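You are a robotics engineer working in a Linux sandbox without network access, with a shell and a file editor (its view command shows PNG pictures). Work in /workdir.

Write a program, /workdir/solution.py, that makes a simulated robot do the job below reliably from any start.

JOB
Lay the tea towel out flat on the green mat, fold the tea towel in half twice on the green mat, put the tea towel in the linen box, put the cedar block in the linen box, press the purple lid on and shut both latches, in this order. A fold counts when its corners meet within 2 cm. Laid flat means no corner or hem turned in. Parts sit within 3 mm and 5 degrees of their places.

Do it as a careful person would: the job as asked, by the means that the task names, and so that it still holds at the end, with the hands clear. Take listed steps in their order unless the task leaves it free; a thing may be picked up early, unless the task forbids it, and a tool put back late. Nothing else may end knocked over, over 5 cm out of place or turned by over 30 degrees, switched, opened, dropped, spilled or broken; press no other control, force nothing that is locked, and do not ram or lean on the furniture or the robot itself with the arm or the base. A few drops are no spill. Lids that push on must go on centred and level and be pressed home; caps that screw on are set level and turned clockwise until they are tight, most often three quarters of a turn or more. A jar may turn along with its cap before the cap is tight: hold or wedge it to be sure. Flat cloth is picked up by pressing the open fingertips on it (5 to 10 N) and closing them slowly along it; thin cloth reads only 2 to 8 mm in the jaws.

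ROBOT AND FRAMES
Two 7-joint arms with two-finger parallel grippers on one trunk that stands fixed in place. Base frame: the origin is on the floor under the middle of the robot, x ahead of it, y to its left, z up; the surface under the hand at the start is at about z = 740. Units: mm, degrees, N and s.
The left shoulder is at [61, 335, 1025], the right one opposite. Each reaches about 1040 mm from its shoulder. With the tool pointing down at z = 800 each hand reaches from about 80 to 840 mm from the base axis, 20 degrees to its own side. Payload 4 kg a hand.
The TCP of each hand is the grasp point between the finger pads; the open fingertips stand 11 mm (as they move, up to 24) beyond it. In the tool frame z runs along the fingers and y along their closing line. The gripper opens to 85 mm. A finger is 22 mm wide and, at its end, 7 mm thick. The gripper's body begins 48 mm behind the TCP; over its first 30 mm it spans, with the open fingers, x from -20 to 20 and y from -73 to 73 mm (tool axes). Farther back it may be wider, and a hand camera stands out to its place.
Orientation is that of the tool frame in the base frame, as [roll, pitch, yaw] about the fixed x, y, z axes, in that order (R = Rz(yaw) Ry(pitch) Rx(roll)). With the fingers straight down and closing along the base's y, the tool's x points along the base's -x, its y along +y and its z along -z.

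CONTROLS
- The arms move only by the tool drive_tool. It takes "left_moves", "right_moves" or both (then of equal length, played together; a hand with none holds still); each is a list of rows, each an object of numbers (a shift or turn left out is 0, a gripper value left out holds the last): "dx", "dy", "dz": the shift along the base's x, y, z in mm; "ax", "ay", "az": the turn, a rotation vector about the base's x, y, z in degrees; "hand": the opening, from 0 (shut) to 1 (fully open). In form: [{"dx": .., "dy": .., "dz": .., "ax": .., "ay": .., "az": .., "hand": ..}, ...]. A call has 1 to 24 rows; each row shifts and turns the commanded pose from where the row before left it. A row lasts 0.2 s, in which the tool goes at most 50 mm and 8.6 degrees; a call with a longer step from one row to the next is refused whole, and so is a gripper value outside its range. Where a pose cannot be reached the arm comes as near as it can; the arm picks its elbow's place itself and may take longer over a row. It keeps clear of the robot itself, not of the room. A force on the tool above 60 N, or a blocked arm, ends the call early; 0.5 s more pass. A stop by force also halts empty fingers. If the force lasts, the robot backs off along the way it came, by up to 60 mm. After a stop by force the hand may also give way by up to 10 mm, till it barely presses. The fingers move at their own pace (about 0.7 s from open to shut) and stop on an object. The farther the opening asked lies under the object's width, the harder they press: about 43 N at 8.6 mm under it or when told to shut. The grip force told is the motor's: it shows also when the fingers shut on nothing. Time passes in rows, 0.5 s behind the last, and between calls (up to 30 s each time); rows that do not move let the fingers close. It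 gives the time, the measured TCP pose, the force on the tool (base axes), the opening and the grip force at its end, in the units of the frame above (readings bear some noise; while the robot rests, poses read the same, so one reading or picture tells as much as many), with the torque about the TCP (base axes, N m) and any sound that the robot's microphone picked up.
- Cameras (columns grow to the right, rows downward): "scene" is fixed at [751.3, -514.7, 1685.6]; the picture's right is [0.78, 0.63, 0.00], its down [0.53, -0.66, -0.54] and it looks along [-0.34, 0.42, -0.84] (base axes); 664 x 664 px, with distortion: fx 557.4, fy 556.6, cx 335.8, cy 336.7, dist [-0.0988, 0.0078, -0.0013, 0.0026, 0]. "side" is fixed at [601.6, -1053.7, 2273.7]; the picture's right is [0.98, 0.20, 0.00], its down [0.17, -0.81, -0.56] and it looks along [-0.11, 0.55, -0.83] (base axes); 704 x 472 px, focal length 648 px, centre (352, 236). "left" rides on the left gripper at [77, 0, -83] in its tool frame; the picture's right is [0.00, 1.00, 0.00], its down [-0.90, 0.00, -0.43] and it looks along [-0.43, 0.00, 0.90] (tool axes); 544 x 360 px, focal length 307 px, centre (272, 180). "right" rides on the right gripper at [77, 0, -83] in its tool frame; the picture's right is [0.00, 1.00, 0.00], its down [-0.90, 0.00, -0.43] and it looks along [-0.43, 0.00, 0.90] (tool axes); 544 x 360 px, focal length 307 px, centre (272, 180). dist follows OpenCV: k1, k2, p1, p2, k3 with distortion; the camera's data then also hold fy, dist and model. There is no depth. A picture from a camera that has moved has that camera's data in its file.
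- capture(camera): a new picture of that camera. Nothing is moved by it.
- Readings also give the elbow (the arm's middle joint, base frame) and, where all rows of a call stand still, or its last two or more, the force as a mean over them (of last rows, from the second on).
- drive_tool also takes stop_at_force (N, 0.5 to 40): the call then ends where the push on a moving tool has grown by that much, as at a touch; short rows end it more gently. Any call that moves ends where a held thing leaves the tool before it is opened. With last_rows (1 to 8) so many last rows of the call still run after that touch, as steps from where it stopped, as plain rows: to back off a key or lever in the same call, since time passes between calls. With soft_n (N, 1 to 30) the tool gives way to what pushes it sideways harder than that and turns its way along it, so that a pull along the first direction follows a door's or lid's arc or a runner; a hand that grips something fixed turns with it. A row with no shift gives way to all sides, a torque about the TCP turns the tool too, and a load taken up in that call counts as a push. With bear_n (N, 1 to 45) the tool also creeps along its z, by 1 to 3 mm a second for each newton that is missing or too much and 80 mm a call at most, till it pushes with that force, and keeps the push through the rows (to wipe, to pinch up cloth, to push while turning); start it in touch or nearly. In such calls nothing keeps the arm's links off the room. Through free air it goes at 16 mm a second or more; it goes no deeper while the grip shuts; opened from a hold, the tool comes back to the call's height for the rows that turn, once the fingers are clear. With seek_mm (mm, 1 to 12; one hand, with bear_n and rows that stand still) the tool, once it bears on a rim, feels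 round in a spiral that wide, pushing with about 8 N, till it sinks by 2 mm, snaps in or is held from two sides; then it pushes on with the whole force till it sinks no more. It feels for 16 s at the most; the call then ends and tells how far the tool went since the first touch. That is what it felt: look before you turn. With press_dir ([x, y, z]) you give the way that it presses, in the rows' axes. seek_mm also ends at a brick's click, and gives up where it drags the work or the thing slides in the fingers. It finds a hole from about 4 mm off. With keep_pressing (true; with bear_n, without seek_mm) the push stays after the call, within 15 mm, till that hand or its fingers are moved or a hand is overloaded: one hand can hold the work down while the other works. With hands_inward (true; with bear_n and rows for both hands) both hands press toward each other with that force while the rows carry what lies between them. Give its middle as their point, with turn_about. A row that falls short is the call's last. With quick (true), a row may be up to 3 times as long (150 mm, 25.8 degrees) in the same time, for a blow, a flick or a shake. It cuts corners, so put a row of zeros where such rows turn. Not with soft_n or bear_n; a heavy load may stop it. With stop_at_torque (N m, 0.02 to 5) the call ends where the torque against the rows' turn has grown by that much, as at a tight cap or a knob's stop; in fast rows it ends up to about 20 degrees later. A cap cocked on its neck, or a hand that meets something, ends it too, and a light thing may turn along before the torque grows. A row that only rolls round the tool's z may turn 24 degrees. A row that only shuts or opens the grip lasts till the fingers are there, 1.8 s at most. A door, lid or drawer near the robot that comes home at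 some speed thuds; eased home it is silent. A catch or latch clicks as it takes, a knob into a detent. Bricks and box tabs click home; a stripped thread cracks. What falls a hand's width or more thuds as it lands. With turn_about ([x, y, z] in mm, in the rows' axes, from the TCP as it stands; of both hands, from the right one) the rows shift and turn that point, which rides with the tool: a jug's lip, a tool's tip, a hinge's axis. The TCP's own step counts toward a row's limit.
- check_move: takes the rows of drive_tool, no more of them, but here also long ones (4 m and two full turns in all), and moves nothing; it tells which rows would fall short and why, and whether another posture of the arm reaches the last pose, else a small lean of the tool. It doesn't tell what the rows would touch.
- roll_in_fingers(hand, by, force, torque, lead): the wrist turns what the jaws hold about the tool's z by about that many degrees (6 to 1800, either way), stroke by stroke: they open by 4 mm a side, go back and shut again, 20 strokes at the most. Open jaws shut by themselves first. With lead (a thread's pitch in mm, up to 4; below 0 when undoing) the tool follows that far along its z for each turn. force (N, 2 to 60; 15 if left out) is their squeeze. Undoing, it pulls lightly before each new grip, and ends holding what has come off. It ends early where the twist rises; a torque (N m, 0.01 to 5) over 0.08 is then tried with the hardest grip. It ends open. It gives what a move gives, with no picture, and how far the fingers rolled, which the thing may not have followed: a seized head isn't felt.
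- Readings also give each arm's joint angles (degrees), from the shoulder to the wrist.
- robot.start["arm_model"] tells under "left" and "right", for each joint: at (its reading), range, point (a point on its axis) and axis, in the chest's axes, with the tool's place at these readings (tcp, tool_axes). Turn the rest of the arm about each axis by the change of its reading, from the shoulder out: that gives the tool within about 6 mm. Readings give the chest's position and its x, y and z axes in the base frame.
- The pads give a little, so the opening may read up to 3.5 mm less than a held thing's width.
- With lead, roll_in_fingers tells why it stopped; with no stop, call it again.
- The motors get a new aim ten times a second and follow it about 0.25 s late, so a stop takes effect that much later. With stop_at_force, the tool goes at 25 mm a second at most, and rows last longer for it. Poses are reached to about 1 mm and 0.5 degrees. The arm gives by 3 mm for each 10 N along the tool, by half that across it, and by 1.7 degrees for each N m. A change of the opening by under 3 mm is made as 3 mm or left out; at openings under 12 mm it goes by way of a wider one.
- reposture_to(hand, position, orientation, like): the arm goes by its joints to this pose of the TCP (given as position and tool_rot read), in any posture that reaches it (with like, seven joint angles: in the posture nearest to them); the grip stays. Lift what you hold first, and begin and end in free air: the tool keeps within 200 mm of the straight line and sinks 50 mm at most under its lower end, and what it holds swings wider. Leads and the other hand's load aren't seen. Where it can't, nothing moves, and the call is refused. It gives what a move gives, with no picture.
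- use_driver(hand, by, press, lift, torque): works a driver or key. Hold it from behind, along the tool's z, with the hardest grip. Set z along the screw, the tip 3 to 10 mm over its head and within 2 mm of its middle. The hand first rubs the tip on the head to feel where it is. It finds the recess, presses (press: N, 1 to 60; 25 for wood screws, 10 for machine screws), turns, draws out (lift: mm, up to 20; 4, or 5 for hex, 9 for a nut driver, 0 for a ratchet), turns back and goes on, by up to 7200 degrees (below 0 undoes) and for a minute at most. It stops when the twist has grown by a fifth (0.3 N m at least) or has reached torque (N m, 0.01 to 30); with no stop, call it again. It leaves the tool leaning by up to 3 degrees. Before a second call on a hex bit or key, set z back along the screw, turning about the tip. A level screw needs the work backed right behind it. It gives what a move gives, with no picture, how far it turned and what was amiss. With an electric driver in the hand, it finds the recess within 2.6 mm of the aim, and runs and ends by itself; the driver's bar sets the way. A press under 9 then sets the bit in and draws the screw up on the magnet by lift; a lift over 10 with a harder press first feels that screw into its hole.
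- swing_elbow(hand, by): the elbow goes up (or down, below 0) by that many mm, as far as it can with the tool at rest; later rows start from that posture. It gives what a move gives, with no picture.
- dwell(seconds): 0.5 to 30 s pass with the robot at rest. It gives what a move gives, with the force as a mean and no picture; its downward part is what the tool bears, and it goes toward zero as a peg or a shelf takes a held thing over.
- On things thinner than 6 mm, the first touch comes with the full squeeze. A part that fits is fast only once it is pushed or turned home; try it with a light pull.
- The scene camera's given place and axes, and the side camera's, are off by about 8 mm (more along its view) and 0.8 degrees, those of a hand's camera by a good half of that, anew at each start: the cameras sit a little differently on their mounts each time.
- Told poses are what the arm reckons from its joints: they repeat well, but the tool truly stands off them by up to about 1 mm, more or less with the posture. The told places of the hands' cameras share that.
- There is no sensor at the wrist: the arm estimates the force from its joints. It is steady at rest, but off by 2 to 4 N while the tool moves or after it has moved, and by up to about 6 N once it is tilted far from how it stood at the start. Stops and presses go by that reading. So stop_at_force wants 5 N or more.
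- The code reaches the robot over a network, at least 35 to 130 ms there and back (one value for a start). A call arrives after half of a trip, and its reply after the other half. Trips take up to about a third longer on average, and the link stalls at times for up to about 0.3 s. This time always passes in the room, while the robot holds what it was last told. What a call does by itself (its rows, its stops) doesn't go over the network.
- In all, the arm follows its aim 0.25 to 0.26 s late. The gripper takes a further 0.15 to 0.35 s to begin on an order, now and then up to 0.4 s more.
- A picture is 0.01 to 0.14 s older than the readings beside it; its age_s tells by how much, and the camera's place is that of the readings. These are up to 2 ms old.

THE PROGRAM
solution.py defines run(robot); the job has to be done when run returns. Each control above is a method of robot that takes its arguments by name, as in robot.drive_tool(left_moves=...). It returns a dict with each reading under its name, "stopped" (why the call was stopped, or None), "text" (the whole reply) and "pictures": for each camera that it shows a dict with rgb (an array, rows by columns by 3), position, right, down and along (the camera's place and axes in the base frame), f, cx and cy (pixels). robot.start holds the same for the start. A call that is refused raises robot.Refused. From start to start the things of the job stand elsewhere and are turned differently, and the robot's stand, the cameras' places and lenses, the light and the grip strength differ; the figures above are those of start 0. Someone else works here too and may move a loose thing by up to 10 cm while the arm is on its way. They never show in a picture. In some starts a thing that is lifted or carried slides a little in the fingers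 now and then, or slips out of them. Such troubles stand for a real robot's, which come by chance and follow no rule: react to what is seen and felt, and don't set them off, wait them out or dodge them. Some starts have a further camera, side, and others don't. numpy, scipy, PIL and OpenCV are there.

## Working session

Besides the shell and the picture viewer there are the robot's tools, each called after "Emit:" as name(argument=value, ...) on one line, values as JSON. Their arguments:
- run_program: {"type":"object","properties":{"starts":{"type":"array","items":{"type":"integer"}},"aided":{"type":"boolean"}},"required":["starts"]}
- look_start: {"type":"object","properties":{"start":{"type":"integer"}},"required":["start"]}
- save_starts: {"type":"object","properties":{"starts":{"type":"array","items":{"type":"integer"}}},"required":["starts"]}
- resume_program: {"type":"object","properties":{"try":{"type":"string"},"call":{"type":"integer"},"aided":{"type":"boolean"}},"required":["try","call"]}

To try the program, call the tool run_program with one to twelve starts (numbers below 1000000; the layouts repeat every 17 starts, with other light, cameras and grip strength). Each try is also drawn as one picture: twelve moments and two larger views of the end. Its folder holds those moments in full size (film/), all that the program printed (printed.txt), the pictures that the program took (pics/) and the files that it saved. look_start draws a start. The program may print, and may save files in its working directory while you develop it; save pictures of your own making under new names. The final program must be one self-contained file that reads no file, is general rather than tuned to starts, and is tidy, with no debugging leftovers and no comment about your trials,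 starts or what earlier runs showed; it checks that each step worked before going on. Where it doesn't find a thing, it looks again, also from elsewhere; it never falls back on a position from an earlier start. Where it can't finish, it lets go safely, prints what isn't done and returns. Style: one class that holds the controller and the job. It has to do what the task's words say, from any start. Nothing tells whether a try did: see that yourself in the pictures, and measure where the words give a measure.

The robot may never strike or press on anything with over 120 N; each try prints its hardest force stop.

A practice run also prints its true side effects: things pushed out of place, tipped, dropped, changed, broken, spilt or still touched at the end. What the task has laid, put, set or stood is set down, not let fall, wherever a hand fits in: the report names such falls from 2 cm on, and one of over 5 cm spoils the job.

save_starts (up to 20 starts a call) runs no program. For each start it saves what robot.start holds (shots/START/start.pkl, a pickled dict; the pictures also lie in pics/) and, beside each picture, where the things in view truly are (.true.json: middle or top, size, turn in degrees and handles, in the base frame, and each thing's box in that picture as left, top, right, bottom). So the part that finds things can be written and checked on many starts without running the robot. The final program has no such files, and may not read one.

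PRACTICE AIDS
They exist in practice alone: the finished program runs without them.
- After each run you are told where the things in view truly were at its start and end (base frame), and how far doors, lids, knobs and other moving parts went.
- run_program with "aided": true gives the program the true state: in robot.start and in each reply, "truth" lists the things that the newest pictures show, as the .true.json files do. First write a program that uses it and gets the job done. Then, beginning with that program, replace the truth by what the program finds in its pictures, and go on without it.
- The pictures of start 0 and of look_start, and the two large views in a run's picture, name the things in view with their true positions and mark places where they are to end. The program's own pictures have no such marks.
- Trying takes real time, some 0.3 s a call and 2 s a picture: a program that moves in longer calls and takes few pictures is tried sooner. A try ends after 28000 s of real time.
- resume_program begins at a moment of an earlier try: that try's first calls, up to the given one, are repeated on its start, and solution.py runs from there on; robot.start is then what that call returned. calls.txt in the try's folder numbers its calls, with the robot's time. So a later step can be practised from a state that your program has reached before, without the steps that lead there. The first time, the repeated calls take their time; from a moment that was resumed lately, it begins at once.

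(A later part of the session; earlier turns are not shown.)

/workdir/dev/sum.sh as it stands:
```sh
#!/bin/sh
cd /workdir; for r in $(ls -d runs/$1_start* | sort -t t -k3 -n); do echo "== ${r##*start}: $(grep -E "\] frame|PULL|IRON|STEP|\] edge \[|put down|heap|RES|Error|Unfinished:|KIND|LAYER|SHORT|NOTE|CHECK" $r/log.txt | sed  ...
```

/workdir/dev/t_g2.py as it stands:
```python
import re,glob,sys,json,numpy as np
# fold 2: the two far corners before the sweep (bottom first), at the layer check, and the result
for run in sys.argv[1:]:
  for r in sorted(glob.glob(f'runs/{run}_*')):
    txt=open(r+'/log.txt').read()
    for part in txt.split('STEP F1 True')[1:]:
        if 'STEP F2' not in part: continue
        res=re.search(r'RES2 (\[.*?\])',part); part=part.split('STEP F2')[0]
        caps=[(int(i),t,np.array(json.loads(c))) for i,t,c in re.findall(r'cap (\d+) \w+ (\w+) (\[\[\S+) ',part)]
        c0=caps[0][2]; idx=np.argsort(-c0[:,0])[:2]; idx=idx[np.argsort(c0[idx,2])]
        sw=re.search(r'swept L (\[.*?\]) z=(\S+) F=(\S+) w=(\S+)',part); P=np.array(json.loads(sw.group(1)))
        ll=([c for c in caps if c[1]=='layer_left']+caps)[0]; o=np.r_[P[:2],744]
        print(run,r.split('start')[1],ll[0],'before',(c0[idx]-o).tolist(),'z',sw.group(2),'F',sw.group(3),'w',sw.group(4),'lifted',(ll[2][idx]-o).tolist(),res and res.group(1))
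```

Emit:
run_program(starts=[1,2,3,5,6,7,8,9,11,12,14,16], aided=true)

```text
start 1: the program ran to its end; ended at 522 s after 264 calls; force stops 0; side effects: none; picture: runs/060_start1/film.png
truly, at the start (base frame, mm): tea towel middle [680.0, -32.0, 763.0], its own corners [[689.0, 81.0, 742.0], [627.0, -49.0, 741.0], [682.0, -138.0, 741.0], [767.0, 14.0, 742.0]], 20% lying open; green mat top [440.0, 30.0, 743.0], turned -90.0 degrees; linen box top [475.0, -318.0, 744.0], turned -180.0 degrees; cedar block middle [641.0, 254.0, 749.0], turned -107.0 degrees; linen box lid middle [440.0, 388.0, 749.0], turned -180.0 degrees; linen box middle [475.0, -318.0, 775.0], turned -180.0 degrees; linen box right latch middle [312.0, -318.0, 784.0], turned to 118.0 degrees (shut 0.0, open 120.0); linen box left latch middle [639.0, -318.0, 784.0], turned to 118.0 degrees (shut 0.0, open 120.0); tennis ball middle [700.0, -206.0, 778.0], turned 95.0 degrees; ball dish middle [700.0, -206.0, 755.0], turned -85.0 degrees
truly, at the end (base frame, mm): tea towel middle [496.0, -323.0, 748.0], its own corners [[587.0, -275.0, 746.0], [591.0, -287.0, 748.0], [593.0, -259.0, 756.0], [587.0, -251.0, 745.0]], 28% lying open; green mat top [440.0, 30.0, 743.0], turned -90.0 degrees; linen box top [476.0, -317.0, 744.0], turned 180.0 degrees; cedar block middle [473.0, -319.0, 757.0], turned 121.0 degrees; linen box lid middle [476.0, -317.0, 807.0], turned 180.0 degrees; pawn middle [445.0, 777.0, 760.0], turned -83.0 degrees; die middle [502.0, 777.0, 751.0], turned -85.0 degrees; dice shaker middle [565.0, 777.0, 760.0], turned -87.0 degrees; pawn middle [445.0, 833.0, 760.0], turned -97.0 degrees; counter tub middle [502.0, 833.0, 757.0], turned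 -92.0 degrees; linen box right latch middle [330.0, -317.0, 806.0], turned to -0.0 degrees (shut 0.0, open 120.0); linen box middle [476.0, -317.0, 775.0], turned 180.0 degrees; card pack middle [562.0, 865.0, 761.0], turned -94.0 degrees; counter tub middle [502.0, 889.0, 757.0], turned -93.0 degrees; linen box left latch middle [621.0, -317.0, 806.0], turned to -0.0 degrees (shut 0.0, open 120.0); yellow t-shirt middle [775.0, -584.0, 776.0], its own corners (two of the hem, then the upper outer ends) [[706.0, -586.0, 745.0], [763.0, -584.0, 745.0], [803.0, -681.0, 745.0], [714.0, -505.0, 750.0]], the middle of its top edge [882.0, -599.0, 746.0], 21% lying open
truly, parts that move: linen box right latch turns from 0 (shut) to 120 (open) degrees: 118 at the start, -0 to 120 on the way, -0 at the end; linen box left latch turns from 0 (shut) to 120 (open) degrees: 118 at the start, -0 to 119.2 on the way, -0 at the end
The job is done.

start 2: the program ran to its end; ended at 509 s after 253 calls; force stops 0; side effects: none; picture: runs/060_start2/film.png
truly, at the start (base frame, mm): tea towel middle [727.0, -22.0, 760.0], its own corners [[772.0, 93.0, 742.0], [671.0, -14.0, 742.0], [683.0, -144.0, 741.0], [844.0, 28.0, 741.0]], 24% lying open; green mat top [440.0, 30.0, 743.0], turned -90.0 degrees; linen box top [475.0, -318.0, 744.0], turned -180.0 degrees; cedar block middle [697.0, 237.0, 749.0], turned -26.0 degrees; linen box lid middle [440.0, 388.0, 749.0], turned -180.0 degrees; linen box middle [475.0, -318.0, 775.0], turned -180.0 degrees; linen box right latch middle [312.0, -318.0, 784.0], turned to 118.0 degrees (shut 0.0, open 120.0); linen box left latch middle [639.0, -318.0, 784.0], turned to 118.0 degrees (shut 0.0, open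 120.0); tennis ball middle [699.0, -259.0, 778.0], turned 104.0 degrees
truly, at the end (base frame, mm): tea towel middle [533.0, -25.0, 753.0], its own corners [[553.0, -119.0, 757.0], [546.0, 142.0, 744.0], [451.0, -80.0, 753.0], [408.0, -174.0, 744.0]], 36% lying open; green mat top [440.0, 30.0, 743.0], turned -90.0 degrees; linen box top [475.0, -318.0, 744.0], turned -180.0 degrees; cedar block middle [697.0, 237.0, 749.0], turned -26.0 degrees; linen box lid middle [440.0, 388.0, 749.0], turned -180.0 degrees; linen box middle [475.0, -318.0, 775.0], turned -180.0 degrees; linen box right latch middle [312.0, -318.0, 784.0], turned to 118.0 degrees (shut 0.0, open 120.0); yellow t-shirt middle [775.0, -584.0, 776.0], its own corners (two of the hem, then the upper outer ends) [[706.0, -586.0, 745.0], [763.0, -584.0, 745.0], [803.0, -681.0, 745.0], [714.0, -505.0, 750.0]], the middle of its top edge [882.0, -599.0, 746.0], 21% lying open; linen box left latch middle [639.0, -318.0, 784.0], turned to 118.0 degrees (shut 0.0, open 120.0); wash basket middle [780.0, -595.0, 777.0], turned -90.0 degrees
truly, parts that move: linen box right latch turns from 0 (shut) to 120 (open) degrees: 118 at the start, 118 to 118 on the way, 118 at the end; linen box left latch turns from 0 (shut) to 120 (open) degrees: 118 at the start, 118 to 118 on the way, 118 at the end

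start 3: the program ran to its end; ended at 426 s after 204 calls; force stops 0; side effects: none; picture: runs/060_start3/film.png
truly, at the start (base frame, mm): tea towel middle [712.0, -70.0, 765.0], its own corners [[715.0, 52.0, 742.0], [656.0, -86.0, 742.0], [730.0, -184.0, 741.0], [749.0, 6.0, 741.0]], 21% lying open; green mat top [390.0, -20.0, 743.0], turned -90.0 degrees; linen box top [425.0, -368.0, 744.0], turned -180.0 degrees; cedar block middle [678.0, 266.0, 749.0], turned -152.0 degrees; linen box lid middle [390.0, 338.0, 749.0], turned -180.0 degrees; linen box middle [425.0, -368.0, 775.0], turned -180.0 degrees; linen box left latch middle [589.0, -368.0, 784.0], turned to 118.0 degrees (shut 0.0, open 120.0); tennis ball middle [688.0, -258.0, 778.0], turned 61.0 degrees; linen box right latch middle [262.0, -368.0, 784.0], turned to 118.0 degrees (shut 0.0, open 120.0); ball dish middle [688.0, -258.0, 755.0], turned -119.0 degrees
truly, at the end (base frame, mm): tea towel middle [372.0, 17.0, 758.0], its own corners [[404.0, 20.0, 744.0], [489.0, -43.0, 747.0], [391.0, 153.0, 756.0], [378.0, 153.0, 749.0]], 22% lying open; green mat top [390.0, -20.0, 743.0], turned -90.0 degrees; linen box top [425.0, -368.0, 744.0], turned -180.0 degrees; cedar block middle [678.0, 266.0, 749.0], turned -152.0 degrees; linen box lid middle [390.0, 338.0, 749.0], turned -180.0 degrees; linen box middle [425.0, -368.0, 775.0], turned -180.0 degrees; linen box left latch middle [589.0, -368.0, 784.0], turned to 118.0 degrees (shut 0.0, open 120.0); linen box right latch middle [262.0, -368.0, 784.0], turned to 118.0 degrees (shut 0.0, open 120.0); yellow t-shirt middle [725.0, -634.0, 776.0], its own corners (two of the hem, then the upper outer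 ends) [[656.0, -636.0, 745.0], [713.0, -634.0, 745.0], [753.0, -731.0, 745.0], [665.0, -556.0, 750.0]], the middle of its top edge [832.0, -649.0, 746.0], 21% lying open; wash basket middle [730.0, -645.0, 777.0], turned -90.0 degrees
truly, parts that move: linen box left latch turns from 0 (shut) to 120 (open) degrees: 118 at the start, 118 to 118 on the way, 118 at the end; linen box right latch turns from 0 (shut) to 120 (open) degrees: 118 at the start, 118 to 118 on the way, 118 at the end

start 5: the program ran to its end; ended at 447 s after 225 calls; force stops 0; side effects: none; picture: runs/060_start5/film.png
truly, at the start (base frame, mm): tea towel middle [771.0, -15.0, 762.0], its own corners [[732.0, 114.0, 742.0], [717.0, -35.0, 741.0], [834.0, -85.0, 741.0], [838.0, 52.0, 741.0]], 23% lying open; green mat top [490.0, 30.0, 743.0], turned -90.0 degrees; linen box top [525.0, -318.0, 744.0], turned 180.0 degrees; cedar block middle [746.0, 441.0, 749.0], turned -73.0 degrees; linen box lid middle [490.0, 388.0, 749.0], turned 180.0 degrees; linen box middle [525.0, -318.0, 775.0], turned 180.0 degrees; linen box right latch middle [362.0, -318.0, 784.0], turned to 118.0 degrees (shut 0.0, open 120.0); linen box left latch middle [688.0, -318.0, 784.0], turned to 118.0 degrees (shut 0.0, open 120.0); tennis ball middle [750.0, -274.0, 778.0], turned 108.0 degrees; ball dish middle [750.0, -274.0, 755.0], turned -72.0 degrees; pawn middle [495.0, 777.0, 760.0], turned -83.0 degrees
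truly, at the end (base frame, mm): tea towel middle [556.0, 27.0, 751.0], its own corners [[625.0, -170.0, 748.0], [519.0, 182.0, 759.0], [504.0, 110.0, 747.0], [420.0, -110.0, 756.0]], 47% lying open; green mat top [490.0, 30.0, 743.0], turned -90.0 degrees; linen box top [525.0, -318.0, 744.0], turned 180.0 degrees; cedar block middle [746.0, 441.0, 749.0], turned -73.0 degrees; linen box lid middle [490.0, 388.0, 749.0], turned 180.0 degrees; linen box right latch middle [362.0, -318.0, 784.0], turned to 118.0 degrees (shut 0.0, open 120.0); linen box middle [525.0, -318.0, 775.0], turned 180.0 degrees; linen box left latch middle [688.0, -318.0, 784.0], turned to 118.0 degrees (shut 0.0, open 120.0); yellow t-shirt middle [825.0, -584.0, 776.0], its own corners (two of the hem, then the upper outer ends) [[755.0, -586.0, 745.0], [813.0, -584.0, 745.0], [852.0, -681.0, 745.0], [764.0, -506.0, 750.0]], the middle of its top edge [931.0, -600.0, 746.0], 21% lying open
truly, parts that move: linen box right latch turns from 0 (shut) to 120 (open) degrees: 118 at the start, 118 to 118 on the way, 118 at the end; linen box left latch turns from 0 (shut) to 120 (open) degrees: 118 at the start, 118 to 118 on the way, 118 at the end

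start 6: the program ran to its end; ended at 437 s after 216 calls; force stops 0; side effects: none; picture: runs/060_start6/film.png
truly, at the start (base frame, mm): tea towel middle [680.0, -46.0, 761.0], its own corners [[730.0, 59.0, 742.0], [624.0, -48.0, 741.0], [655.0, -152.0, 741.0], [780.0, -15.0, 741.0]], 22% lying open; green mat top [390.0, -20.0, 743.0], turned -90.0 degrees; linen box top [425.0, -368.0, 744.0], turned -180.0 degrees; cedar block middle [782.0, 122.0, 749.0], turned 177.0 degrees; linen box lid middle [390.0, 338.0, 749.0], turned -180.0 degrees; linen box left latch middle [589.0, -368.0, 784.0], turned to 118.0 degrees (shut 0.0, open 120.0); linen box middle [425.0, -368.0, 775.0], turned -180.0 degrees; tennis ball middle [650.0, -253.0, 778.0], turned 85.0 degrees; ball dish middle [650.0, -253.0, 755.0], turned -95.0 degrees; linen box right latch middle [262.0, -368.0, 784.0], turned to 118.0 degrees (shut 0.0, open 120.0)
truly, at the end (base frame, mm): tea towel middle [438.0, -17.0, 746.0], its own corners [[511.0, 170.0, 753.0], [511.0, -193.0, 746.0], [308.0, -211.0, 758.0], [331.0, 173.0, 746.0]], 79% lying open; green mat top [390.0, -20.0, 743.0], turned -90.0 degrees; linen box top [425.0, -368.0, 744.0], turned -180.0 degrees; cedar block middle [782.0, 122.0, 749.0], turned 177.0 degrees; linen box lid middle [390.0, 338.0, 749.0], turned -180.0 degrees; linen box middle [425.0, -368.0, 775.0], turned -180.0 degrees; linen box left latch middle [589.0, -368.0, 784.0], turned to 118.0 degrees (shut 0.0, open 120.0); linen box right latch middle [262.0, -368.0, 784.0], turned to 118.0 degrees (shut 0.0, open 120.0); yellow t-shirt middle [725.0, -634.0, 776.0], its own corners (two of the hem, then the upper outer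 ends) [[656.0, -636.0, 745.0], [713.0, -634.0, 745.0], [753.0, -731.0, 745.0], [665.0, -556.0, 750.0]], the middle of its top edge [832.0, -649.0, 746.0], 21% lying open; wash basket middle [730.0, -645.0, 777.0], turned -90.0 degrees
truly, parts that move: linen box left latch turns from 0 (shut) to 120 (open) degrees: 118 at the start, 118 to 118 on the way, 118 at the end; linen box right latch turns from 0 (shut) to 120 (open) degrees: 118 at the start, 118 to 118 on the way, 118 at the end

start 7: the program ran to its end; ended at 437 s after 222 calls; force stops 0; side effects: none; picture: runs/060_start7/film.png
truly, at the start (base frame, mm): tea towel middle [682.0, -51.0, 761.0], its own corners [[666.0, 73.0, 742.0], [637.0, -73.0, 741.0], [721.0, -180.0, 741.0], [779.0, 17.0, 741.0]], 25% lying open; green mat top [390.0, -20.0, 743.0], turned -90.0 degrees; linen box top [425.0, -368.0, 744.0], turned -180.0 degrees; cedar block middle [571.0, 340.0, 749.0], turned -98.0 degrees; linen box lid middle [390.0, 338.0, 749.0], turned -180.0 degrees; linen box middle [425.0, -368.0, 775.0], turned -180.0 degrees; linen box right latch middle [262.0, -368.0, 784.0], turned to 118.0 degrees (shut 0.0, open 120.0); linen box left latch middle [589.0, -368.0, 784.0], turned to 118.0 degrees (shut 0.0, open 120.0); tennis ball middle [667.0, -262.0, 778.0], turned 104.0 degrees; ball dish middle [667.0, -262.0, 755.0], turned -76.0 degrees
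truly, at the end (base frame, mm): tea towel middle [436.0, -26.0, 747.0], its own corners [[548.0, 137.0, 756.0], [522.0, -181.0, 760.0], [325.0, -221.0, 748.0], [307.0, 150.0, 752.0]], 80% lying open; green mat top [390.0, -20.0, 743.0], turned -90.0 degrees; linen box top [425.0, -368.0, 744.0], turned -180.0 degrees; cedar block middle [571.0, 340.0, 749.0], turned -98.0 degrees; linen box lid middle [390.0, 338.0, 749.0], turned -180.0 degrees; linen box middle [425.0, -368.0, 775.0], turned -180.0 degrees; linen box left latch middle [589.0, -368.0, 784.0], turned to 118.0 degrees (shut 0.0, open 120.0); linen box right latch middle [262.0, -368.0, 784.0], turned to 118.0 degrees (shut 0.0, open 120.0); yellow t-shirt middle [725.0, -634.0, 776.0], its own corners (two of the hem, then the upper outer ends) [[656.0, -636.0, 745.0], [713.0, -634.0, 745.0], [753.0, -731.0, 745.0], [665.0, -556.0, 750.0]], the middle of its top edge [832.0, -649.0, 746.0], 21% lying open; wash basket middle [730.0, -645.0, 777.0], turned -90.0 degrees
truly, parts that move: linen box right latch turns from 0 (shut) to 120 (open) degrees: 118 at the start, 118 to 118 on the way, 118 at the end; linen box left latch turns from 0 (shut) to 120 (open) degrees: 118 at the start, 118 to 118 on the way, 118 at the end

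start 8: the program ran to its end; ended at 433 s after 213 calls; force stops 0; side effects: none; picture: runs/060_start8/film.png
truly, at the start (base frame, mm): tea towel middle [728.0, -6.0, 761.0], its own corners [[729.0, 116.0, 741.0], [679.0, -24.0, 741.0], [741.0, -135.0, 741.0], [809.0, 41.0, 741.0]], 24% lying open; green mat top [440.0, -20.0, 743.0], turned -90.0 degrees; linen box top [475.0, -368.0, 744.0], turned -180.0 degrees; cedar block middle [841.0, 236.0, 749.0], turned 114.0 degrees; linen box lid middle [440.0, 338.0, 749.0], turned -180.0 degrees; pawn middle [445.0, 727.0, 760.0], turned -83.0 degrees; die middle [502.0, 727.0, 751.0], turned -85.0 degrees; pawn middle [445.0, 783.0, 760.0], turned -97.0 degrees; counter tub middle [502.0, 783.0, 757.0], turned -92.0 degrees; dice shaker middle [565.0, 727.0, 760.0], turned -87.0 degrees; linen box right latch middle [312.0, -368.0, 784.0], turned to 118.0 degrees (shut 0.0, open 120.0); counter tub middle [502.0, 839.0, 757.0], turned -93.0 degrees; card pack middle [562.0, 815.0, 761.0], turned -94.0 degrees; linen box middle [475.0, -368.0, 775.0], turned -180.0 degrees; die middle [502.0, 895.0, 751.0], turned -84.0 degrees; sand timer middle [562.0, 895.0, 761.0], turned -86.0 degrees
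truly, at the end (base frame, mm): tea towel middle [501.0, -10.0, 747.0], its own corners [[408.0, 199.0, 745.0], [361.0, -196.0, 747.0], [571.0, -200.0, 744.0], [586.0, 158.0, 746.0]], 76% lying open; green mat top [440.0, -20.0, 743.0], turned -90.0 degrees; linen box top [475.0, -368.0, 744.0], turned -180.0 degrees; cedar block middle [841.0, 236.0, 749.0], turned 114.0 degrees; linen box lid middle [440.0, 338.0, 749.0], turned -180.0 degrees; linen box middle [475.0, -368.0, 775.0], turned -180.0 degrees; linen box right latch middle [312.0, -368.0, 784.0], turned to 118.0 degrees (shut 0.0, open 120.0); linen box left latch middle [639.0, -368.0, 784.0], turned to 118.0 degrees (shut 0.0, open 120.0); yellow t-shirt middle [775.0, -634.0, 776.0], its own corners (two of the hem, then the upper outer ends) [[706.0, -636.0, 745.0], [763.0, -634.0, 745.0], [803.0, -731.0, 745.0], [715.0, -555.0, 750.0]], the middle of its top edge [882.0, -649.0, 746.0], 21% lying open; wash basket middle [780.0, -645.0, 777.0], turned -90.0 degrees
truly, parts that move: linen box right latch turns from 0 (shut) to 120 (open) degrees: 118 at the start, 118 to 118 on the way, 118 at the end; linen box left latch turns from 0 (shut) to 120 (open) degrees: 118 at the start, 118 to 118 on the way, 118 at the end

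start 9: the program ran to its end; ended at 423 s after 206 calls; force stops 0; side effects: none; picture: runs/060_start9/film.png
truly, at the start (base frame, mm): tea towel middle [688.0, -49.0, 761.0], its own corners [[744.0, 52.0, 742.0], [634.0, -41.0, 741.0], [675.0, -171.0, 741.0], [787.0, -7.0, 741.0]], 25% lying open; green mat top [390.0, -20.0, 743.0], turned -90.0 degrees; linen box top [425.0, -368.0, 744.0], turned -180.0 degrees; cedar block middle [697.0, 321.0, 749.0], turned -44.0 degrees; linen box lid middle [390.0, 338.0, 749.0], turned -180.0 degrees; linen box middle [425.0, -368.0, 775.0], turned -180.0 degrees; linen box right latch middle [262.0, -368.0, 784.0], turned to 118.0 degrees (shut 0.0, open 120.0); linen box left latch middle [589.0, -368.0, 784.0], turned to 118.0 degrees (shut 0.0, open 120.0); tennis ball middle [664.0, -299.0, 778.0], turned 114.0 degrees; ball dish middle [664.0, -299.0, 755.0], turned -66.0 degrees
truly, at the end (base frame, mm): tea towel middle [441.0, -28.0, 745.0], its own corners [[521.0, -214.0, 745.0], [520.0, 168.0, 751.0], [305.0, 164.0, 748.0], [332.0, -231.0, 744.0]], 84% lying open; green mat top [390.0, -20.0, 743.0], turned -90.0 degrees; linen box top [425.0, -368.0, 744.0], turned -180.0 degrees; cedar block middle [697.0, 321.0, 749.0], turned -44.0 degrees; linen box lid middle [390.0, 338.0, 749.0], turned -180.0 degrees; linen box middle [425.0, -368.0, 775.0], turned -180.0 degrees; linen box left latch middle [589.0, -368.0, 784.0], turned to 118.0 degrees (shut 0.0, open 120.0); linen box right latch middle [262.0, -368.0, 784.0], turned to 118.0 degrees (shut 0.0, open 120.0); yellow t-shirt middle [725.0, -634.0, 776.0], its own corners (two of the hem, then the upper outer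 ends) [[656.0, -636.0, 745.0], [713.0, -634.0, 745.0], [753.0, -731.0, 745.0], [665.0, -556.0, 750.0]], the middle of its top edge [832.0, -649.0, 746.0], 21% lying open; wash basket middle [730.0, -645.0, 777.0], turned -90.0 degrees; tennis ball middle [664.0, -299.0, 778.0], turned 114.0 degrees; ball dish middle [664.0, -299.0, 755.0], turned -66.0 degrees
truly, parts that move: linen box right latch turns from 0 (shut) to 120 (open) degrees: 118 at the start, 118 to 118 on the way, 118 at the end; linen box left latch turns from 0 (shut) to 120 (open) degrees: 118 at the start, 118 to 118 on the way, 118 at the end

start 11: the program ran to its end; ended at 417 s after 216 calls; force stops 0; side effects: none; picture: runs/060_start11/film.png
truly, at the start (base frame, mm): tea towel middle [798.0, 42.0, 761.0], its own corners [[824.0, 157.0, 742.0], [753.0, 31.0, 741.0], [829.0, -73.0, 741.0], [903.0, 103.0, 741.0]], 22% lying open; green mat top [490.0, 30.0, 743.0], turned -90.0 degrees; linen box top [525.0, -318.0, 744.0], turned 180.0 degrees; cedar block middle [710.0, 303.0, 749.0], turned -112.0 degrees; linen box lid middle [490.0, 388.0, 749.0], turned 180.0 degrees; linen box middle [525.0, -318.0, 775.0], turned 180.0 degrees; linen box right latch middle [362.0, -318.0, 784.0], turned to 118.0 degrees (shut 0.0, open 120.0); linen box left latch middle [688.0, -318.0, 784.0], turned to 118.0 degrees (shut 0.0, open 120.0); tennis ball middle [760.0, -161.0, 778.0], turned 82.0 degrees; ball dish middle [760.0, -161.0, 755.0], turned -98.0 degrees
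truly, at the end (base frame, mm): tea towel middle [415.0, 15.0, 748.0], its own corners [[333.0, 109.0, 746.0], [368.0, 105.0, 765.0], [352.0, 103.0, 744.0], [364.0, 110.0, 746.0]], 29% lying open; green mat top [490.0, 30.0, 743.0], turned -90.0 degrees; linen box top [525.0, -318.0, 744.0], turned 180.0 degrees; cedar block middle [710.0, 303.0, 749.0], turned -112.0 degrees; linen box lid middle [490.0, 388.0, 749.0], turned 180.0 degrees; linen box right latch middle [362.0, -318.0, 784.0], turned to 118.0 degrees (shut 0.0, open 120.0); linen box middle [525.0, -318.0, 775.0], turned 180.0 degrees; linen box left latch middle [688.0, -318.0, 784.0], turned to 118.0 degrees (shut 0.0, open 120.0); yellow t-shirt middle [825.0, -584.0, 776.0], its own corners (two of the hem, then the upper outer ends) [[755.0, -586.0, 745.0], [813.0, -584.0, 745.0], [852.0, -681.0, 745.0], [764.0, -506.0, 750.0]], the middle of its top edge [931.0, -600.0, 746.0], 21% lying open
truly, parts that move: linen box right latch turns from 0 (shut) to 120 (open) degrees: 118 at the start, 118 to 118 on the way, 118 at the end; linen box left latch turns from 0 (shut) to 120 (open) degrees: 118 at the start, 118 to 118 on the way, 118 at the end

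start 12: the program ran to its end; ended at 400 s after 203 calls; force stops 0; side effects: none; picture: runs/060_start12/film.png
truly, at the start (base frame, mm): tea towel middle [658.0, 52.0, 763.0], its own corners [[638.0, 179.0, 742.0], [605.0, 30.0, 741.0], [683.0, -66.0, 741.0], [743.0, 110.0, 741.0]], 24% lying open; green mat top [390.0, 30.0, 743.0], turned -90.0 degrees; linen box top [425.0, -318.0, 744.0], turned -180.0 degrees; cedar block middle [586.0, 323.0, 749.0], turned -42.0 degrees; linen box lid middle [390.0, 388.0, 749.0], turned -180.0 degrees; linen box left latch middle [589.0, -318.0, 784.0], turned to 118.0 degrees (shut 0.0, open 120.0); linen box middle [425.0, -318.0, 775.0], turned -180.0 degrees; tennis ball middle [676.0, -207.0, 778.0], turned 59.0 degrees; ball dish middle [676.0, -207.0, 755.0], turned -121.0 degrees; linen box right latch middle [262.0, -318.0, 784.0], turned to 118.0 degrees (shut 0.0, open 120.0)
truly, at the end (base frame, mm): tea towel middle [451.0, 22.0, 746.0], its own corners [[543.0, 207.0, 745.0], [500.0, -128.0, 746.0], [332.0, -175.0, 761.0], [336.0, 205.0, 754.0]], 82% lying open; green mat top [390.0, 30.0, 743.0], turned -90.0 degrees; linen box top [425.0, -318.0, 744.0], turned -180.0 degrees; cedar block middle [586.0, 323.0, 749.0], turned -42.0 degrees; linen box lid middle [390.0, 388.0, 749.0], turned -180.0 degrees; linen box middle [425.0, -318.0, 775.0], turned -180.0 degrees; yellow t-shirt middle [725.0, -584.0, 776.0], its own corners (two of the hem, then the upper outer ends) [[656.0, -586.0, 745.0], [713.0, -584.0, 745.0], [753.0, -681.0, 745.0], [664.0, -506.0, 750.0]], the middle of its top edge [832.0, -599.0, 746.0], 21% lying open; wash basket middle [730.0, -595.0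, 777.0], turned -90.0 degrees; linen box left latch middle [589.0, -318.0, 784.0], turned to 118.0 degrees (shut 0.0, open 120.0); linen box right latch middle [262.0, -318.0, 784.0], turned to 118.0 degrees (shut 0.0, open 120.0)
truly, parts that move: linen box left latch turns from 0 (shut) to 120 (open) degrees: 118 at the start, 118 to 118 on the way, 118 at the end; linen box right latch turns from 0 (shut) to 120 (open) degrees: 118 at the start, 118 to 118 on the way, 118 at the end

start 14: the program ran to its end; ended at 514 s after 264 calls; force stops 0; side effects: none; picture: runs/060_start14/film.png
truly, at the start (base frame, mm): tea towel middle [794.0, -31.0, 763.0], its own corners [[759.0, 87.0, 741.0], [748.0, -57.0, 742.0], [829.0, -145.0, 741.0], [855.0, 42.0, 741.0]], 21% lying open; green mat top [490.0, -20.0, 743.0], turned -90.0 degrees; linen box top [525.0, -368.0, 744.0], turned -180.0 degrees; cedar block middle [682.0, 319.0, 749.0], turned 175.0 degrees; linen box lid middle [490.0, 338.0, 749.0], turned -180.0 degrees; linen box right latch middle [362.0, -368.0, 784.0], turned to 118.0 degrees (shut 0.0, open 120.0); linen box middle [525.0, -368.0, 775.0], turned -180.0 degrees; linen box left latch middle [689.0, -368.0, 784.0], turned to 118.0 degrees (shut 0.0, open 120.0)
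truly, at the end (base frame, mm): tea towel middle [590.0, -26.0, 749.0], its own corners [[480.0, -160.0, 744.0], [627.0, 165.0, 761.0], [449.0, 77.0, 744.0], [647.0, -205.0, 766.0]], 51% lying open; green mat top [490.0, -20.0, 743.0], turned -90.0 degrees; linen box top [525.0, -368.0, 744.0], turned -180.0 degrees; cedar block middle [682.0, 319.0, 749.0], turned 175.0 degrees; linen box lid middle [490.0, 338.0, 749.0], turned -180.0 degrees; linen box right latch middle [362.0, -368.0, 784.0], turned to 118.0 degrees (shut 0.0, open 120.0); linen box middle [525.0, -368.0, 775.0], turned -180.0 degrees; linen box left latch middle [689.0, -368.0, 784.0], turned to 118.0 degrees (shut 0.0, open 120.0); yellow t-shirt middle [825.0, -634.0, 776.0], its own corners (two of the hem, then the upper outer ends) [[756.0, -636.0, 745.0], [813.0, -634.0, 745.0], [853.0, -731.0, 745.0], [765.0, -555.0, 750.0]], the middle of its top edge [932.0, -649.0, 746.0], 21% lying open
truly, parts that move: linen box right latch turns from 0 (shut) to 120 (open) degrees: 118 at the start, 118 to 118 on the way, 118 at the end; linen box left latch turns from 0 (shut) to 120 (open) degrees: 118 at the start, 118 to 118 on the way, 118 at the end

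start 16: the program ran to its end; ended at 406 s after 195 calls; force stops 0; side effects: none; picture: runs/060_start16/film.png
truly, at the start (base frame, mm): tea towel middle [701.0, 41.0, 760.0], its own corners [[709.0, 160.0, 741.0], [646.0, 36.0, 741.0], [686.0, -75.0, 741.0], [786.0, 116.0, 741.0]], 26% lying open; green mat top [440.0, 30.0, 743.0], turned -90.0 degrees; linen box top [475.0, -318.0, 744.0], turned 180.0 degrees; cedar block middle [792.0, 166.0, 749.0], turned -175.0 degrees; linen box lid middle [440.0, 388.0, 749.0], turned 180.0 degrees; linen box middle [475.0, -318.0, 775.0], turned 180.0 degrees; linen box left latch middle [638.0, -318.0, 784.0], turned to 118.0 degrees (shut 0.0, open 120.0); tennis ball middle [690.0, -233.0, 778.0], turned 100.0 degrees; ball dish middle [690.0, -233.0, 755.0], turned -80.0 degrees; linen box right latch middle [312.0, -318.0, 784.0], turned to 118.0 degrees (shut 0.0, open 120.0); pawn middle [445.0, 777.0, 760.0], turned -83.0 degrees; die middle [502.0, 777.0, 751.0], turned -85.0 degrees; pawn middle [445.0, 833.0, 760.0], turned -97.0 degrees; counter tub middle [502.0, 833.0, 757.0], turned -92.0 degrees; dice shaker middle [565.0, 777.0, 760.0], turned -87.0 degrees
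truly, at the end (base frame, mm): tea towel middle [464.0, 4.0, 761.0], its own corners [[493.0, -26.0, 744.0], [319.0, 66.0, 744.0], [454.0, 11.0, 744.0], [509.0, 0.0, 765.0]], 29% lying open; green mat top [440.0, 30.0, 743.0], turned -90.0 degrees; linen box top [475.0, -318.0, 744.0], turned 180.0 degrees; cedar block middle [792.0, 166.0, 749.0], turned -175.0 degrees; linen box lid middle [440.0, 388.0, 749.0], turned 180.0 degrees; linen box middle [475.0, -318.0, 775.0], turned 180.0 degrees; linen box right latch middle [312.0, -318.0, 784.0], turned to 118.0 degrees (shut 0.0, open 120.0); linen box left latch middle [638.0, -318.0, 784.0], turned to 118.0 degrees (shut 0.0, open 120.0); yellow t-shirt middle [775.0, -584.0, 776.0], its own corners (two of the hem, then the upper outer ends) [[705.0, -586.0, 745.0], [763.0, -584.0, 745.0], [802.0, -681.0, 745.0], [714.0, -506.0, 750.0]], the middle of its top edge [881.0, -600.0, 746.0], 21% lying open; wash basket middle [780.0, -595.0, 777.0], turned -90.0 degrees
truly, parts that move: linen box left latch turns from 0 (shut) to 120 (open) degrees: 118 at the start, 118 to 118 on the way, 118 at the end; linen box right latch turns from 0 (shut) to 120 (open) degrees: 118 at the start, 118 to 118 on the way, 118 at the end
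```

```bash
cd /workdir; sh dev/sum.sh 060 400 | sed -E 's/    if s.now.*//; s/[0-9]+ done find the mat a\|[0-9]+ heap\|//'; python3 dev/t_g2.py 060 | cut -c1-200; grep -h ELBOW runs/060*/log.txt | head -4 | cut -c1-250; grep -c ELBOW runs/060*/log.txt | tr '\n' ' '
```

```text
== 1: d12 l59 s81|K3|d4 l2 s101|I|d3 l1 s101|196 FLAT|248 F1 True|RES1 [6,20]|252 CHECK [285,201] 98|280 F2 True|RES2 [5,11,20,25,29]|284 CHECK [204,145] 96|323 IN True|331 CHECK stripes 3360 3318 [143,40]|RES3 [13,15,25,31,36]|331 done lay the tea to|363 done put the cedar |SHORT right|450 done press the lid |SHORT left|517 done shut both latc|
== 2: d11 l55 s82|K3|d12 l16 s99|K3|d12 l27 s95|K3|d2 l13 s101|P|d3 l15 s101|K3|d5 l8 s100|307 FLAT|342 F1 True|RES1 [8,3]|344 CHECK [286,202] 97|372 F2 True|RES2 [28,8,61,28,61]|377 CHECK [321,214] 54|377 CHECK [321,214] 54|
== 3: d12 l58 s81|K3|d2 l7 s102|192 FLAT|236 F1 True|RES1 [4,4]|239 CHECK [283,202] 98|270 F2 True|RES2 [6,14,14,19,24]|274 CHECK [205,131] 97|274 CHECK [205,131] 97|315 put down ['left']|359 put down ['left']|410 put down ['left']|
== 5: d5 l63 s80|K3|d7 l10 s100|I|d10 l7 s102|K3|d4 l6 s100|I|d4 l5 s100|250 FLAT|288 F1 True|RES1 [29,11]|292 CHECK [285,201] 98|322 F2 True|RES2 [34,15,32,24,34]|326 CHECK [202,158] 96|326 CHECK [202,158] 96|NOTE stopped in row 2 (right hand):|
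== 6: d11 l59 s81|K3|d3 l21 s99|K3|d2 l12 s99|P|d2 l1 s100|241 FLAT|286 F1 True|RES1 [26,4]|289 CHECK [286,201] 98|320 F2 True|RES2 [45,11,39,24,45]|324 CHECK [201,160] 95|324 CHECK [201,160] 95|d13 l52 s79|
== 7: d7 l52 s83|K3|d9 l0 s101|I|d9 l4 s101|P|d8 l2 s102|K3|d2 l4 s102|247 FLAT|289 F1 True|RES1 [6,6]|292 CHECK [285,203] 98|323 F2 True|RES2 [15,5,21,16,21]|327 CHECK [207,138] 90|327 CHECK [207,138] 90|d23 l49 s82|
== 8: d8 l61 s79|K3|d5 l1 s101|190 FLAT|227 F1 True|RES1 [6,8]|231 CHECK [285,202] 98|259 F2 True|RES2 [2,24,9,25,25]|263 CHECK [215,146] 92|263 CHECK [215,146] 92|303 put down ['left']|NOTE stopped in row 2 (right hand):|d21 l76 s77|
== 9: d3 l60 s82|K3|d2 l7 s102|I|d10 l2 s102|K3|d2 l0 s103|I|d2 l-0 s103|246 FLAT|283 F1 True|RES1 [7,13]|286 CHECK [287,203] 97|317 F2 True|RES2 [23,14,39,11,39]|321 CHECK [204,158] 96|321 CHECK [204,158] 96|d12 l49 s85|
== 11: d11 l83 s74|K3|d9 l3 s101|I|d10 l3 s101|K3|d7 l1 s102|I|d4 l-1 s103|K3|d9 l-0 s103|I|d9 l-1 s104|K3|d3 l3 s102|I|d3 l2 s103|341 FLAT|378 F1 True|RES1 [27,12]|382 CHECK [286,204] 98|413 F2 True|RES2 [40,14,31,26,40]|417 CHECK [205,160] 95|417 CHECK [205,160] 95|
== 12: d3 l59 s83|K3|d4 l4 s101|I|d3 l5 s101|178 FLAT|224 F1 True|RES1 [3,5]|227 CHECK [283,201] 98|LAYER LEFT ['left'] [2]|LAYER LEFT ['left'] [0]|LAYER LEFT ['left'] [0]|273 F2 False|273 put down ['right']|RES1 [22,3]|288 CHECK [240,182] 78|d12 l57 s82|
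== 14: d8 l45 s83|K3|d11 l21 s95|K3|d5 l7 s98|P|d3 l8 s101|207 FLAT|242 F1 True|RES1 [29,18]|245 CHECK [287,201] 98|274 F2 True|RES2 [33,16,31,23,33]|278 CHECK [202,158] 95|278 CHECK [202,158] 95|
== 16: 127 put down ['left']|d10 l46 s93|K3|d7 l3 s102|I|d4 l2 s102|308 FLAT|345 F1 True|RES1 [6,29]|348 CHECK [285,203] 98|379 F2 True|RES2 [6,34,15,26,34]|382 CHECK [210,162] 89|382 CHECK [210,162] 89|NOTE stopped in row 10 (left hand):|399 put down []|
060 1 29 before [[37, 3, 0], [27, 6, 18]] z 768.7 F [-0.2,4.0,10.6] w 6.5 lifted [[-37, 1, 54], [-35, 3, 91]] [5.0, 11.9, 20.9, 25.7, 29.6]
060 11 45 before [[19, -8, 0], [35, 9, 14]] z 768.8 F [-1.9,-1.1,10.3] w 6.6 lifted [[-36, 5, 54], [-34, 8, 71]] [40.0, 14.0, 31.0, 26.5, 40.0]
060 12 29 before [[38, 7, 0], [33, 7, 2]] z 769.2 F [-0.4,7.2,9.2] w 2.8 lifted [[31, -28, 0], [-34, 2, 81]] None
060 14 33 before [[16, -6, 0], [38, 12, 8]] z 768.6 F [-1.7,3.9,10.5] w 5.7 lifted [[-36, 7, 56], [-34, 10, 68]] [33.6, 16.8, 31.2, 23.6, 33.6]
060 16 34 before [[20, -9, 0], [35, 10, 17]] z 768.6 F [-2.3,-0.5,11.0] w 11.3 lifted [[-29, 1, 51], [-28, 7, 85]] [6.1, 34.1, 15.9, 26.4, 34.1]
060 2 41 before [[34, 4, 0], [36, 10, 6]] z 769.0 F [-0.7,4.3,10.3] w 5.2 lifted [[-38, 2, 55], [-36, 9, 67]] [28.7, 8.9, 61.0, 28.8, 61.0]
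060 3 28 before [[39, 10, 0], [35, 11, 2]] z 768.9 F [-3.4,-1.2,10.3] w 7.0 lifted [[-30, -2, 58], [-29, 4, 61]] [6.2, 14.5, 14.9, 19.3, 24.8]
060 5 34 before [[16, -9, 0], [38, 10, 1]] z 768.5 F [-3.4,1.0,10.8] w 5.9 lifted [[-32, 6, 54], [-31, 10, 67]] [34.0, 15.9, 32.9, 24.4, 34.0]
060 6 33 before [[19, -10, 0], [36, 9, 6]] z 768.9 F [1.5,0.1,8.6] w 4.4 lifted [[-38, 5, 55], [-36, 9, 70]] [45.8, 11.6, 39.0, 24.4, 45.8]
060 7 34 before [[35, 6, 3], [39, 10, 7]] z 769.3 F [0.0,-1.0,9.3] w 6.1 lifted [[-30, 1, 48], [-34, 8, 68]] [15.8, 5.7, 21.8, 16.6, 21.8]
060 8 28 before [[37, 6, 0], [31, 6, 6]] z 768.6 F [-3.1,6.3,11.4] w 6.5 lifted [[-36, 0, 54], [-33, 4, 86]] [2.4, 24.2, 9.9, 25.9, 25.9]
060 9 33 before [[35, 4, 10], [35, 9, 15]] z 769.1 F [-0.4,1.6,10.7] w 3.2 lifted [[-36, 1, 73], [-36, 8, 76]] [23.7, 14.7, 39.3, 11.7, 39.3]
[414s 1092r] ELBOW right [62.3, 37.6, 54.0, 94.1, -5.1, 67.7, -100.9] [187.9, -102.0, 1355.0] [33.9, 29.8, 7.1, 92.9, 20.3, 70.8, -126.2] [237.0, -218.0, 1389.9] None
[94s 288r] ELBOW right [127.6, 19.4, 70.9, 121.3, 5.4, 38.8, -63.8] [-21.2, -208.8, 1419.9] [105.9, 12.1, 40.2, 120.7, 23.6, 41.9, -83.5] [41.0, -239.1, 1435.0] None
[482s 1351r] ELBOW left [89.1, 11.3, 45.7, 122.4, 18.3, 32.2, -59.6] [69.0, 243.0, 1436.9] [89.0, 11.4, 45.6, 122.4, 18.3, 32.2, -59.5] [68.9, 243.0, 1435.9] None
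[31s 53r] ELBOW right [55.8, 29.9, 48.5, 83.7, -19.5, 51.4, -7.5] [186.9, -157.0, 1386.9] [42.5, 25.8, 25.8, 83.4, -2.9, 49.1, -20.0] [200.9, -208.8, 1402.1] None
runs/060_start1/log.txt:1 runs/060_start11/log.txt:0 runs/060_start12/log.txt:1 runs/060_start14/log.txt:1 runs/060_start16/log.txt:0 runs/060_start2/log.txt:0 runs/060_start3/log.txt:1 runs/060_start5/log.txt:0 runs/060_start6/log.txt:2 runs/060_start7/log.txt:0 runs/060_start8/log.txt:0 runs/060_start9/log.txt:0 
```

```bash
cd /workdir && for s in 1 3 7 8 9 2; do echo "== $s"; sed -n '/STEP F1/,/RES2/p' runs/060_start$s/log.txt | grep -E "look_at_mat|left layer_left|sprung|swept" | sed -E 's/ j=\[[^]]*\]//g; s/^\[[0-9]+s [0-9]+r\] //' | cut -c1-170; done; A=""; for s in 1 3 7 8 9 2; do A="$A $s:$(sed -n '/STEP F1/,/RES2/p' runs/060_start$s/log.txt | grep -E "layer_left|sprung|look_at_mat" | tail -4 | sed -E 's/.*cap ([0-9]+).*/\1/' | tr '\n' ',' | sed 's/,$//')"; done; python3 dev/t_caps.py 060 380 4 $A
```

```text
== 1
cap 26 left look_at_mat [[301,112,746],[307,111,744],[583,104,744],[573,107,762]] 0.5 762.0
swept L [546,101,769,90,-5,-1] z=768.7 F=[-0.2,4.0,10.6] w=6.5 g=10 R [541,-47,768,-270,-5,0] z=767.8 F=[3.0,-1.2,7.0] w=5.9 g=11 
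cap 29 left layer_left [[312,111,744],[309,109,744],[509,102,798],[511,104,835]] 0.4 835.0
cap 31 scene sprung [[312,113,744],[309,109,744],[316,105,764],[293,107,745]] 0.3 774.0
cap 32 left look_at_mat [[312,113,744],[309,109,744],[286,102,753],[292,107,744]] 0.3 766.0
== 3
cap 25 left look_at_mat [[250,62,747],[253,60,744],[528,61,744],[524,62,746]] 0.5 753.0
swept L [489,51,769,90,-5,-1] z=768.9 F=[-3.4,-1.2,10.3] w=7.0 g=7 R [492,-98,770,-269,-6,0] z=769.9 F=[-4.9,0.3,13.1] w=5.8 g=18 
cap 28 left layer_left [[258,59,747],[258,57,744],[459,49,802],[460,55,805]] 0.4 823.0
cap 30 scene sprung [[257,58,747],[258,57,744],[307,51,754],[308,56,758]] 0.2 774.0
cap 31 left look_at_mat [[252,58,745],[258,57,744],[275,51,751],[263,58,755]] 0.3 767.0
== 7
cap 31 left look_at_mat [[527,63,751],[523,59,747],[247,58,744],[253,59,745]] 0.5 754.0
swept L [488,53,769,90,-6,-1] z=769.3 F=[0.0,-1.0,9.3] w=6.1 g=6 R [492,-98,768,-269,-5,0] z=768.3 F=[-1.4,-0.2,9.1] w=6.5 g=7 
cap 34 left layer_left [[454,61,812],[458,54,792],[249,55,744],[262,55,747]] 0.4 830.0
cap 36 scene sprung [[303,60,757],[297,53,751],[248,55,744],[261,56,746]] 0.2 774.0
cap 37 left look_at_mat [[250,61,760],[252,47,753],[239,52,744],[235,56,745]] 0.2 765.0
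== 8
cap 25 left look_at_mat [[301,61,746],[307,60,744],[582,57,744],[576,57,750]] 0.5 757.0
swept L [545,51,769,90,-5,-1] z=768.6 F=[-3.1,6.3,11.4] w=6.5 g=9 R [544,-96,768,-270,-5,0] z=768.2 F=[-0.5,-2.2,9.3] w=6.5 g=14 
cap 28 left layer_left [[307,52,746],[308,54,744],[509,51,798],[512,55,830]] 0.4 830.0
cap 30 scene sprung [[307,53,747],[308,54,744],[326,31,761],[306,45,754]] 0.3 781.0
cap 31 left look_at_mat [[307,53,746],[308,54,744],[324,50,764],[302,50,754]] 0.3 769.0
== 9
cap 30 left look_at_mat [[522,60,759],[522,55,754],[248,54,744],[253,58,756]] 0.5 759.0
swept L [487,51,769,90,-5,0] z=769.1 F=[-0.4,1.6,10.7] w=3.2 g=43 R [492,-98,768,-270,-5,1] z=768.2 F=[1.5,-1.7,8.2] w=3.6 g=43 
cap 33 left layer_left [[451,59,820],[451,52,817],[252,53,744],[265,60,754]] 0.4 823.0
cap 35 scene sprung [[257,55,762],[264,42,758],[252,53,744],[262,63,748]] 0.2 787.0
cap 36 left look_at_mat [[224,56,741],[244,47,750],[252,53,744],[262,63,748]] 0.3 772.0
== 2
cap 38 left look_at_mat [[581,111,750],[579,105,744],[302,109,744],[304,112,744]] 0.5 756.0
swept L [545,101,769,90,-5,0] z=769.0 F=[-0.7,4.3,10.3] w=5.2 g=6 R [544,-47,769,-270,-5,0] z=769.0 F=[-0.2,-5.1,8.8] w=5.2 g=9 
cap 41 left layer_left [[509,110,811],[507,103,799],[305,106,744],[314,110,745]] 0.4 828.0
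cap 43 scene sprung [[363,110,763],[358,105,752],[305,105,744],[314,110,744]] 0.2 777.0
cap 44 left look_at_mat [[252,112,744],[278,105,754],[305,106,744],[313,110,744]] 0.3 778.0
```

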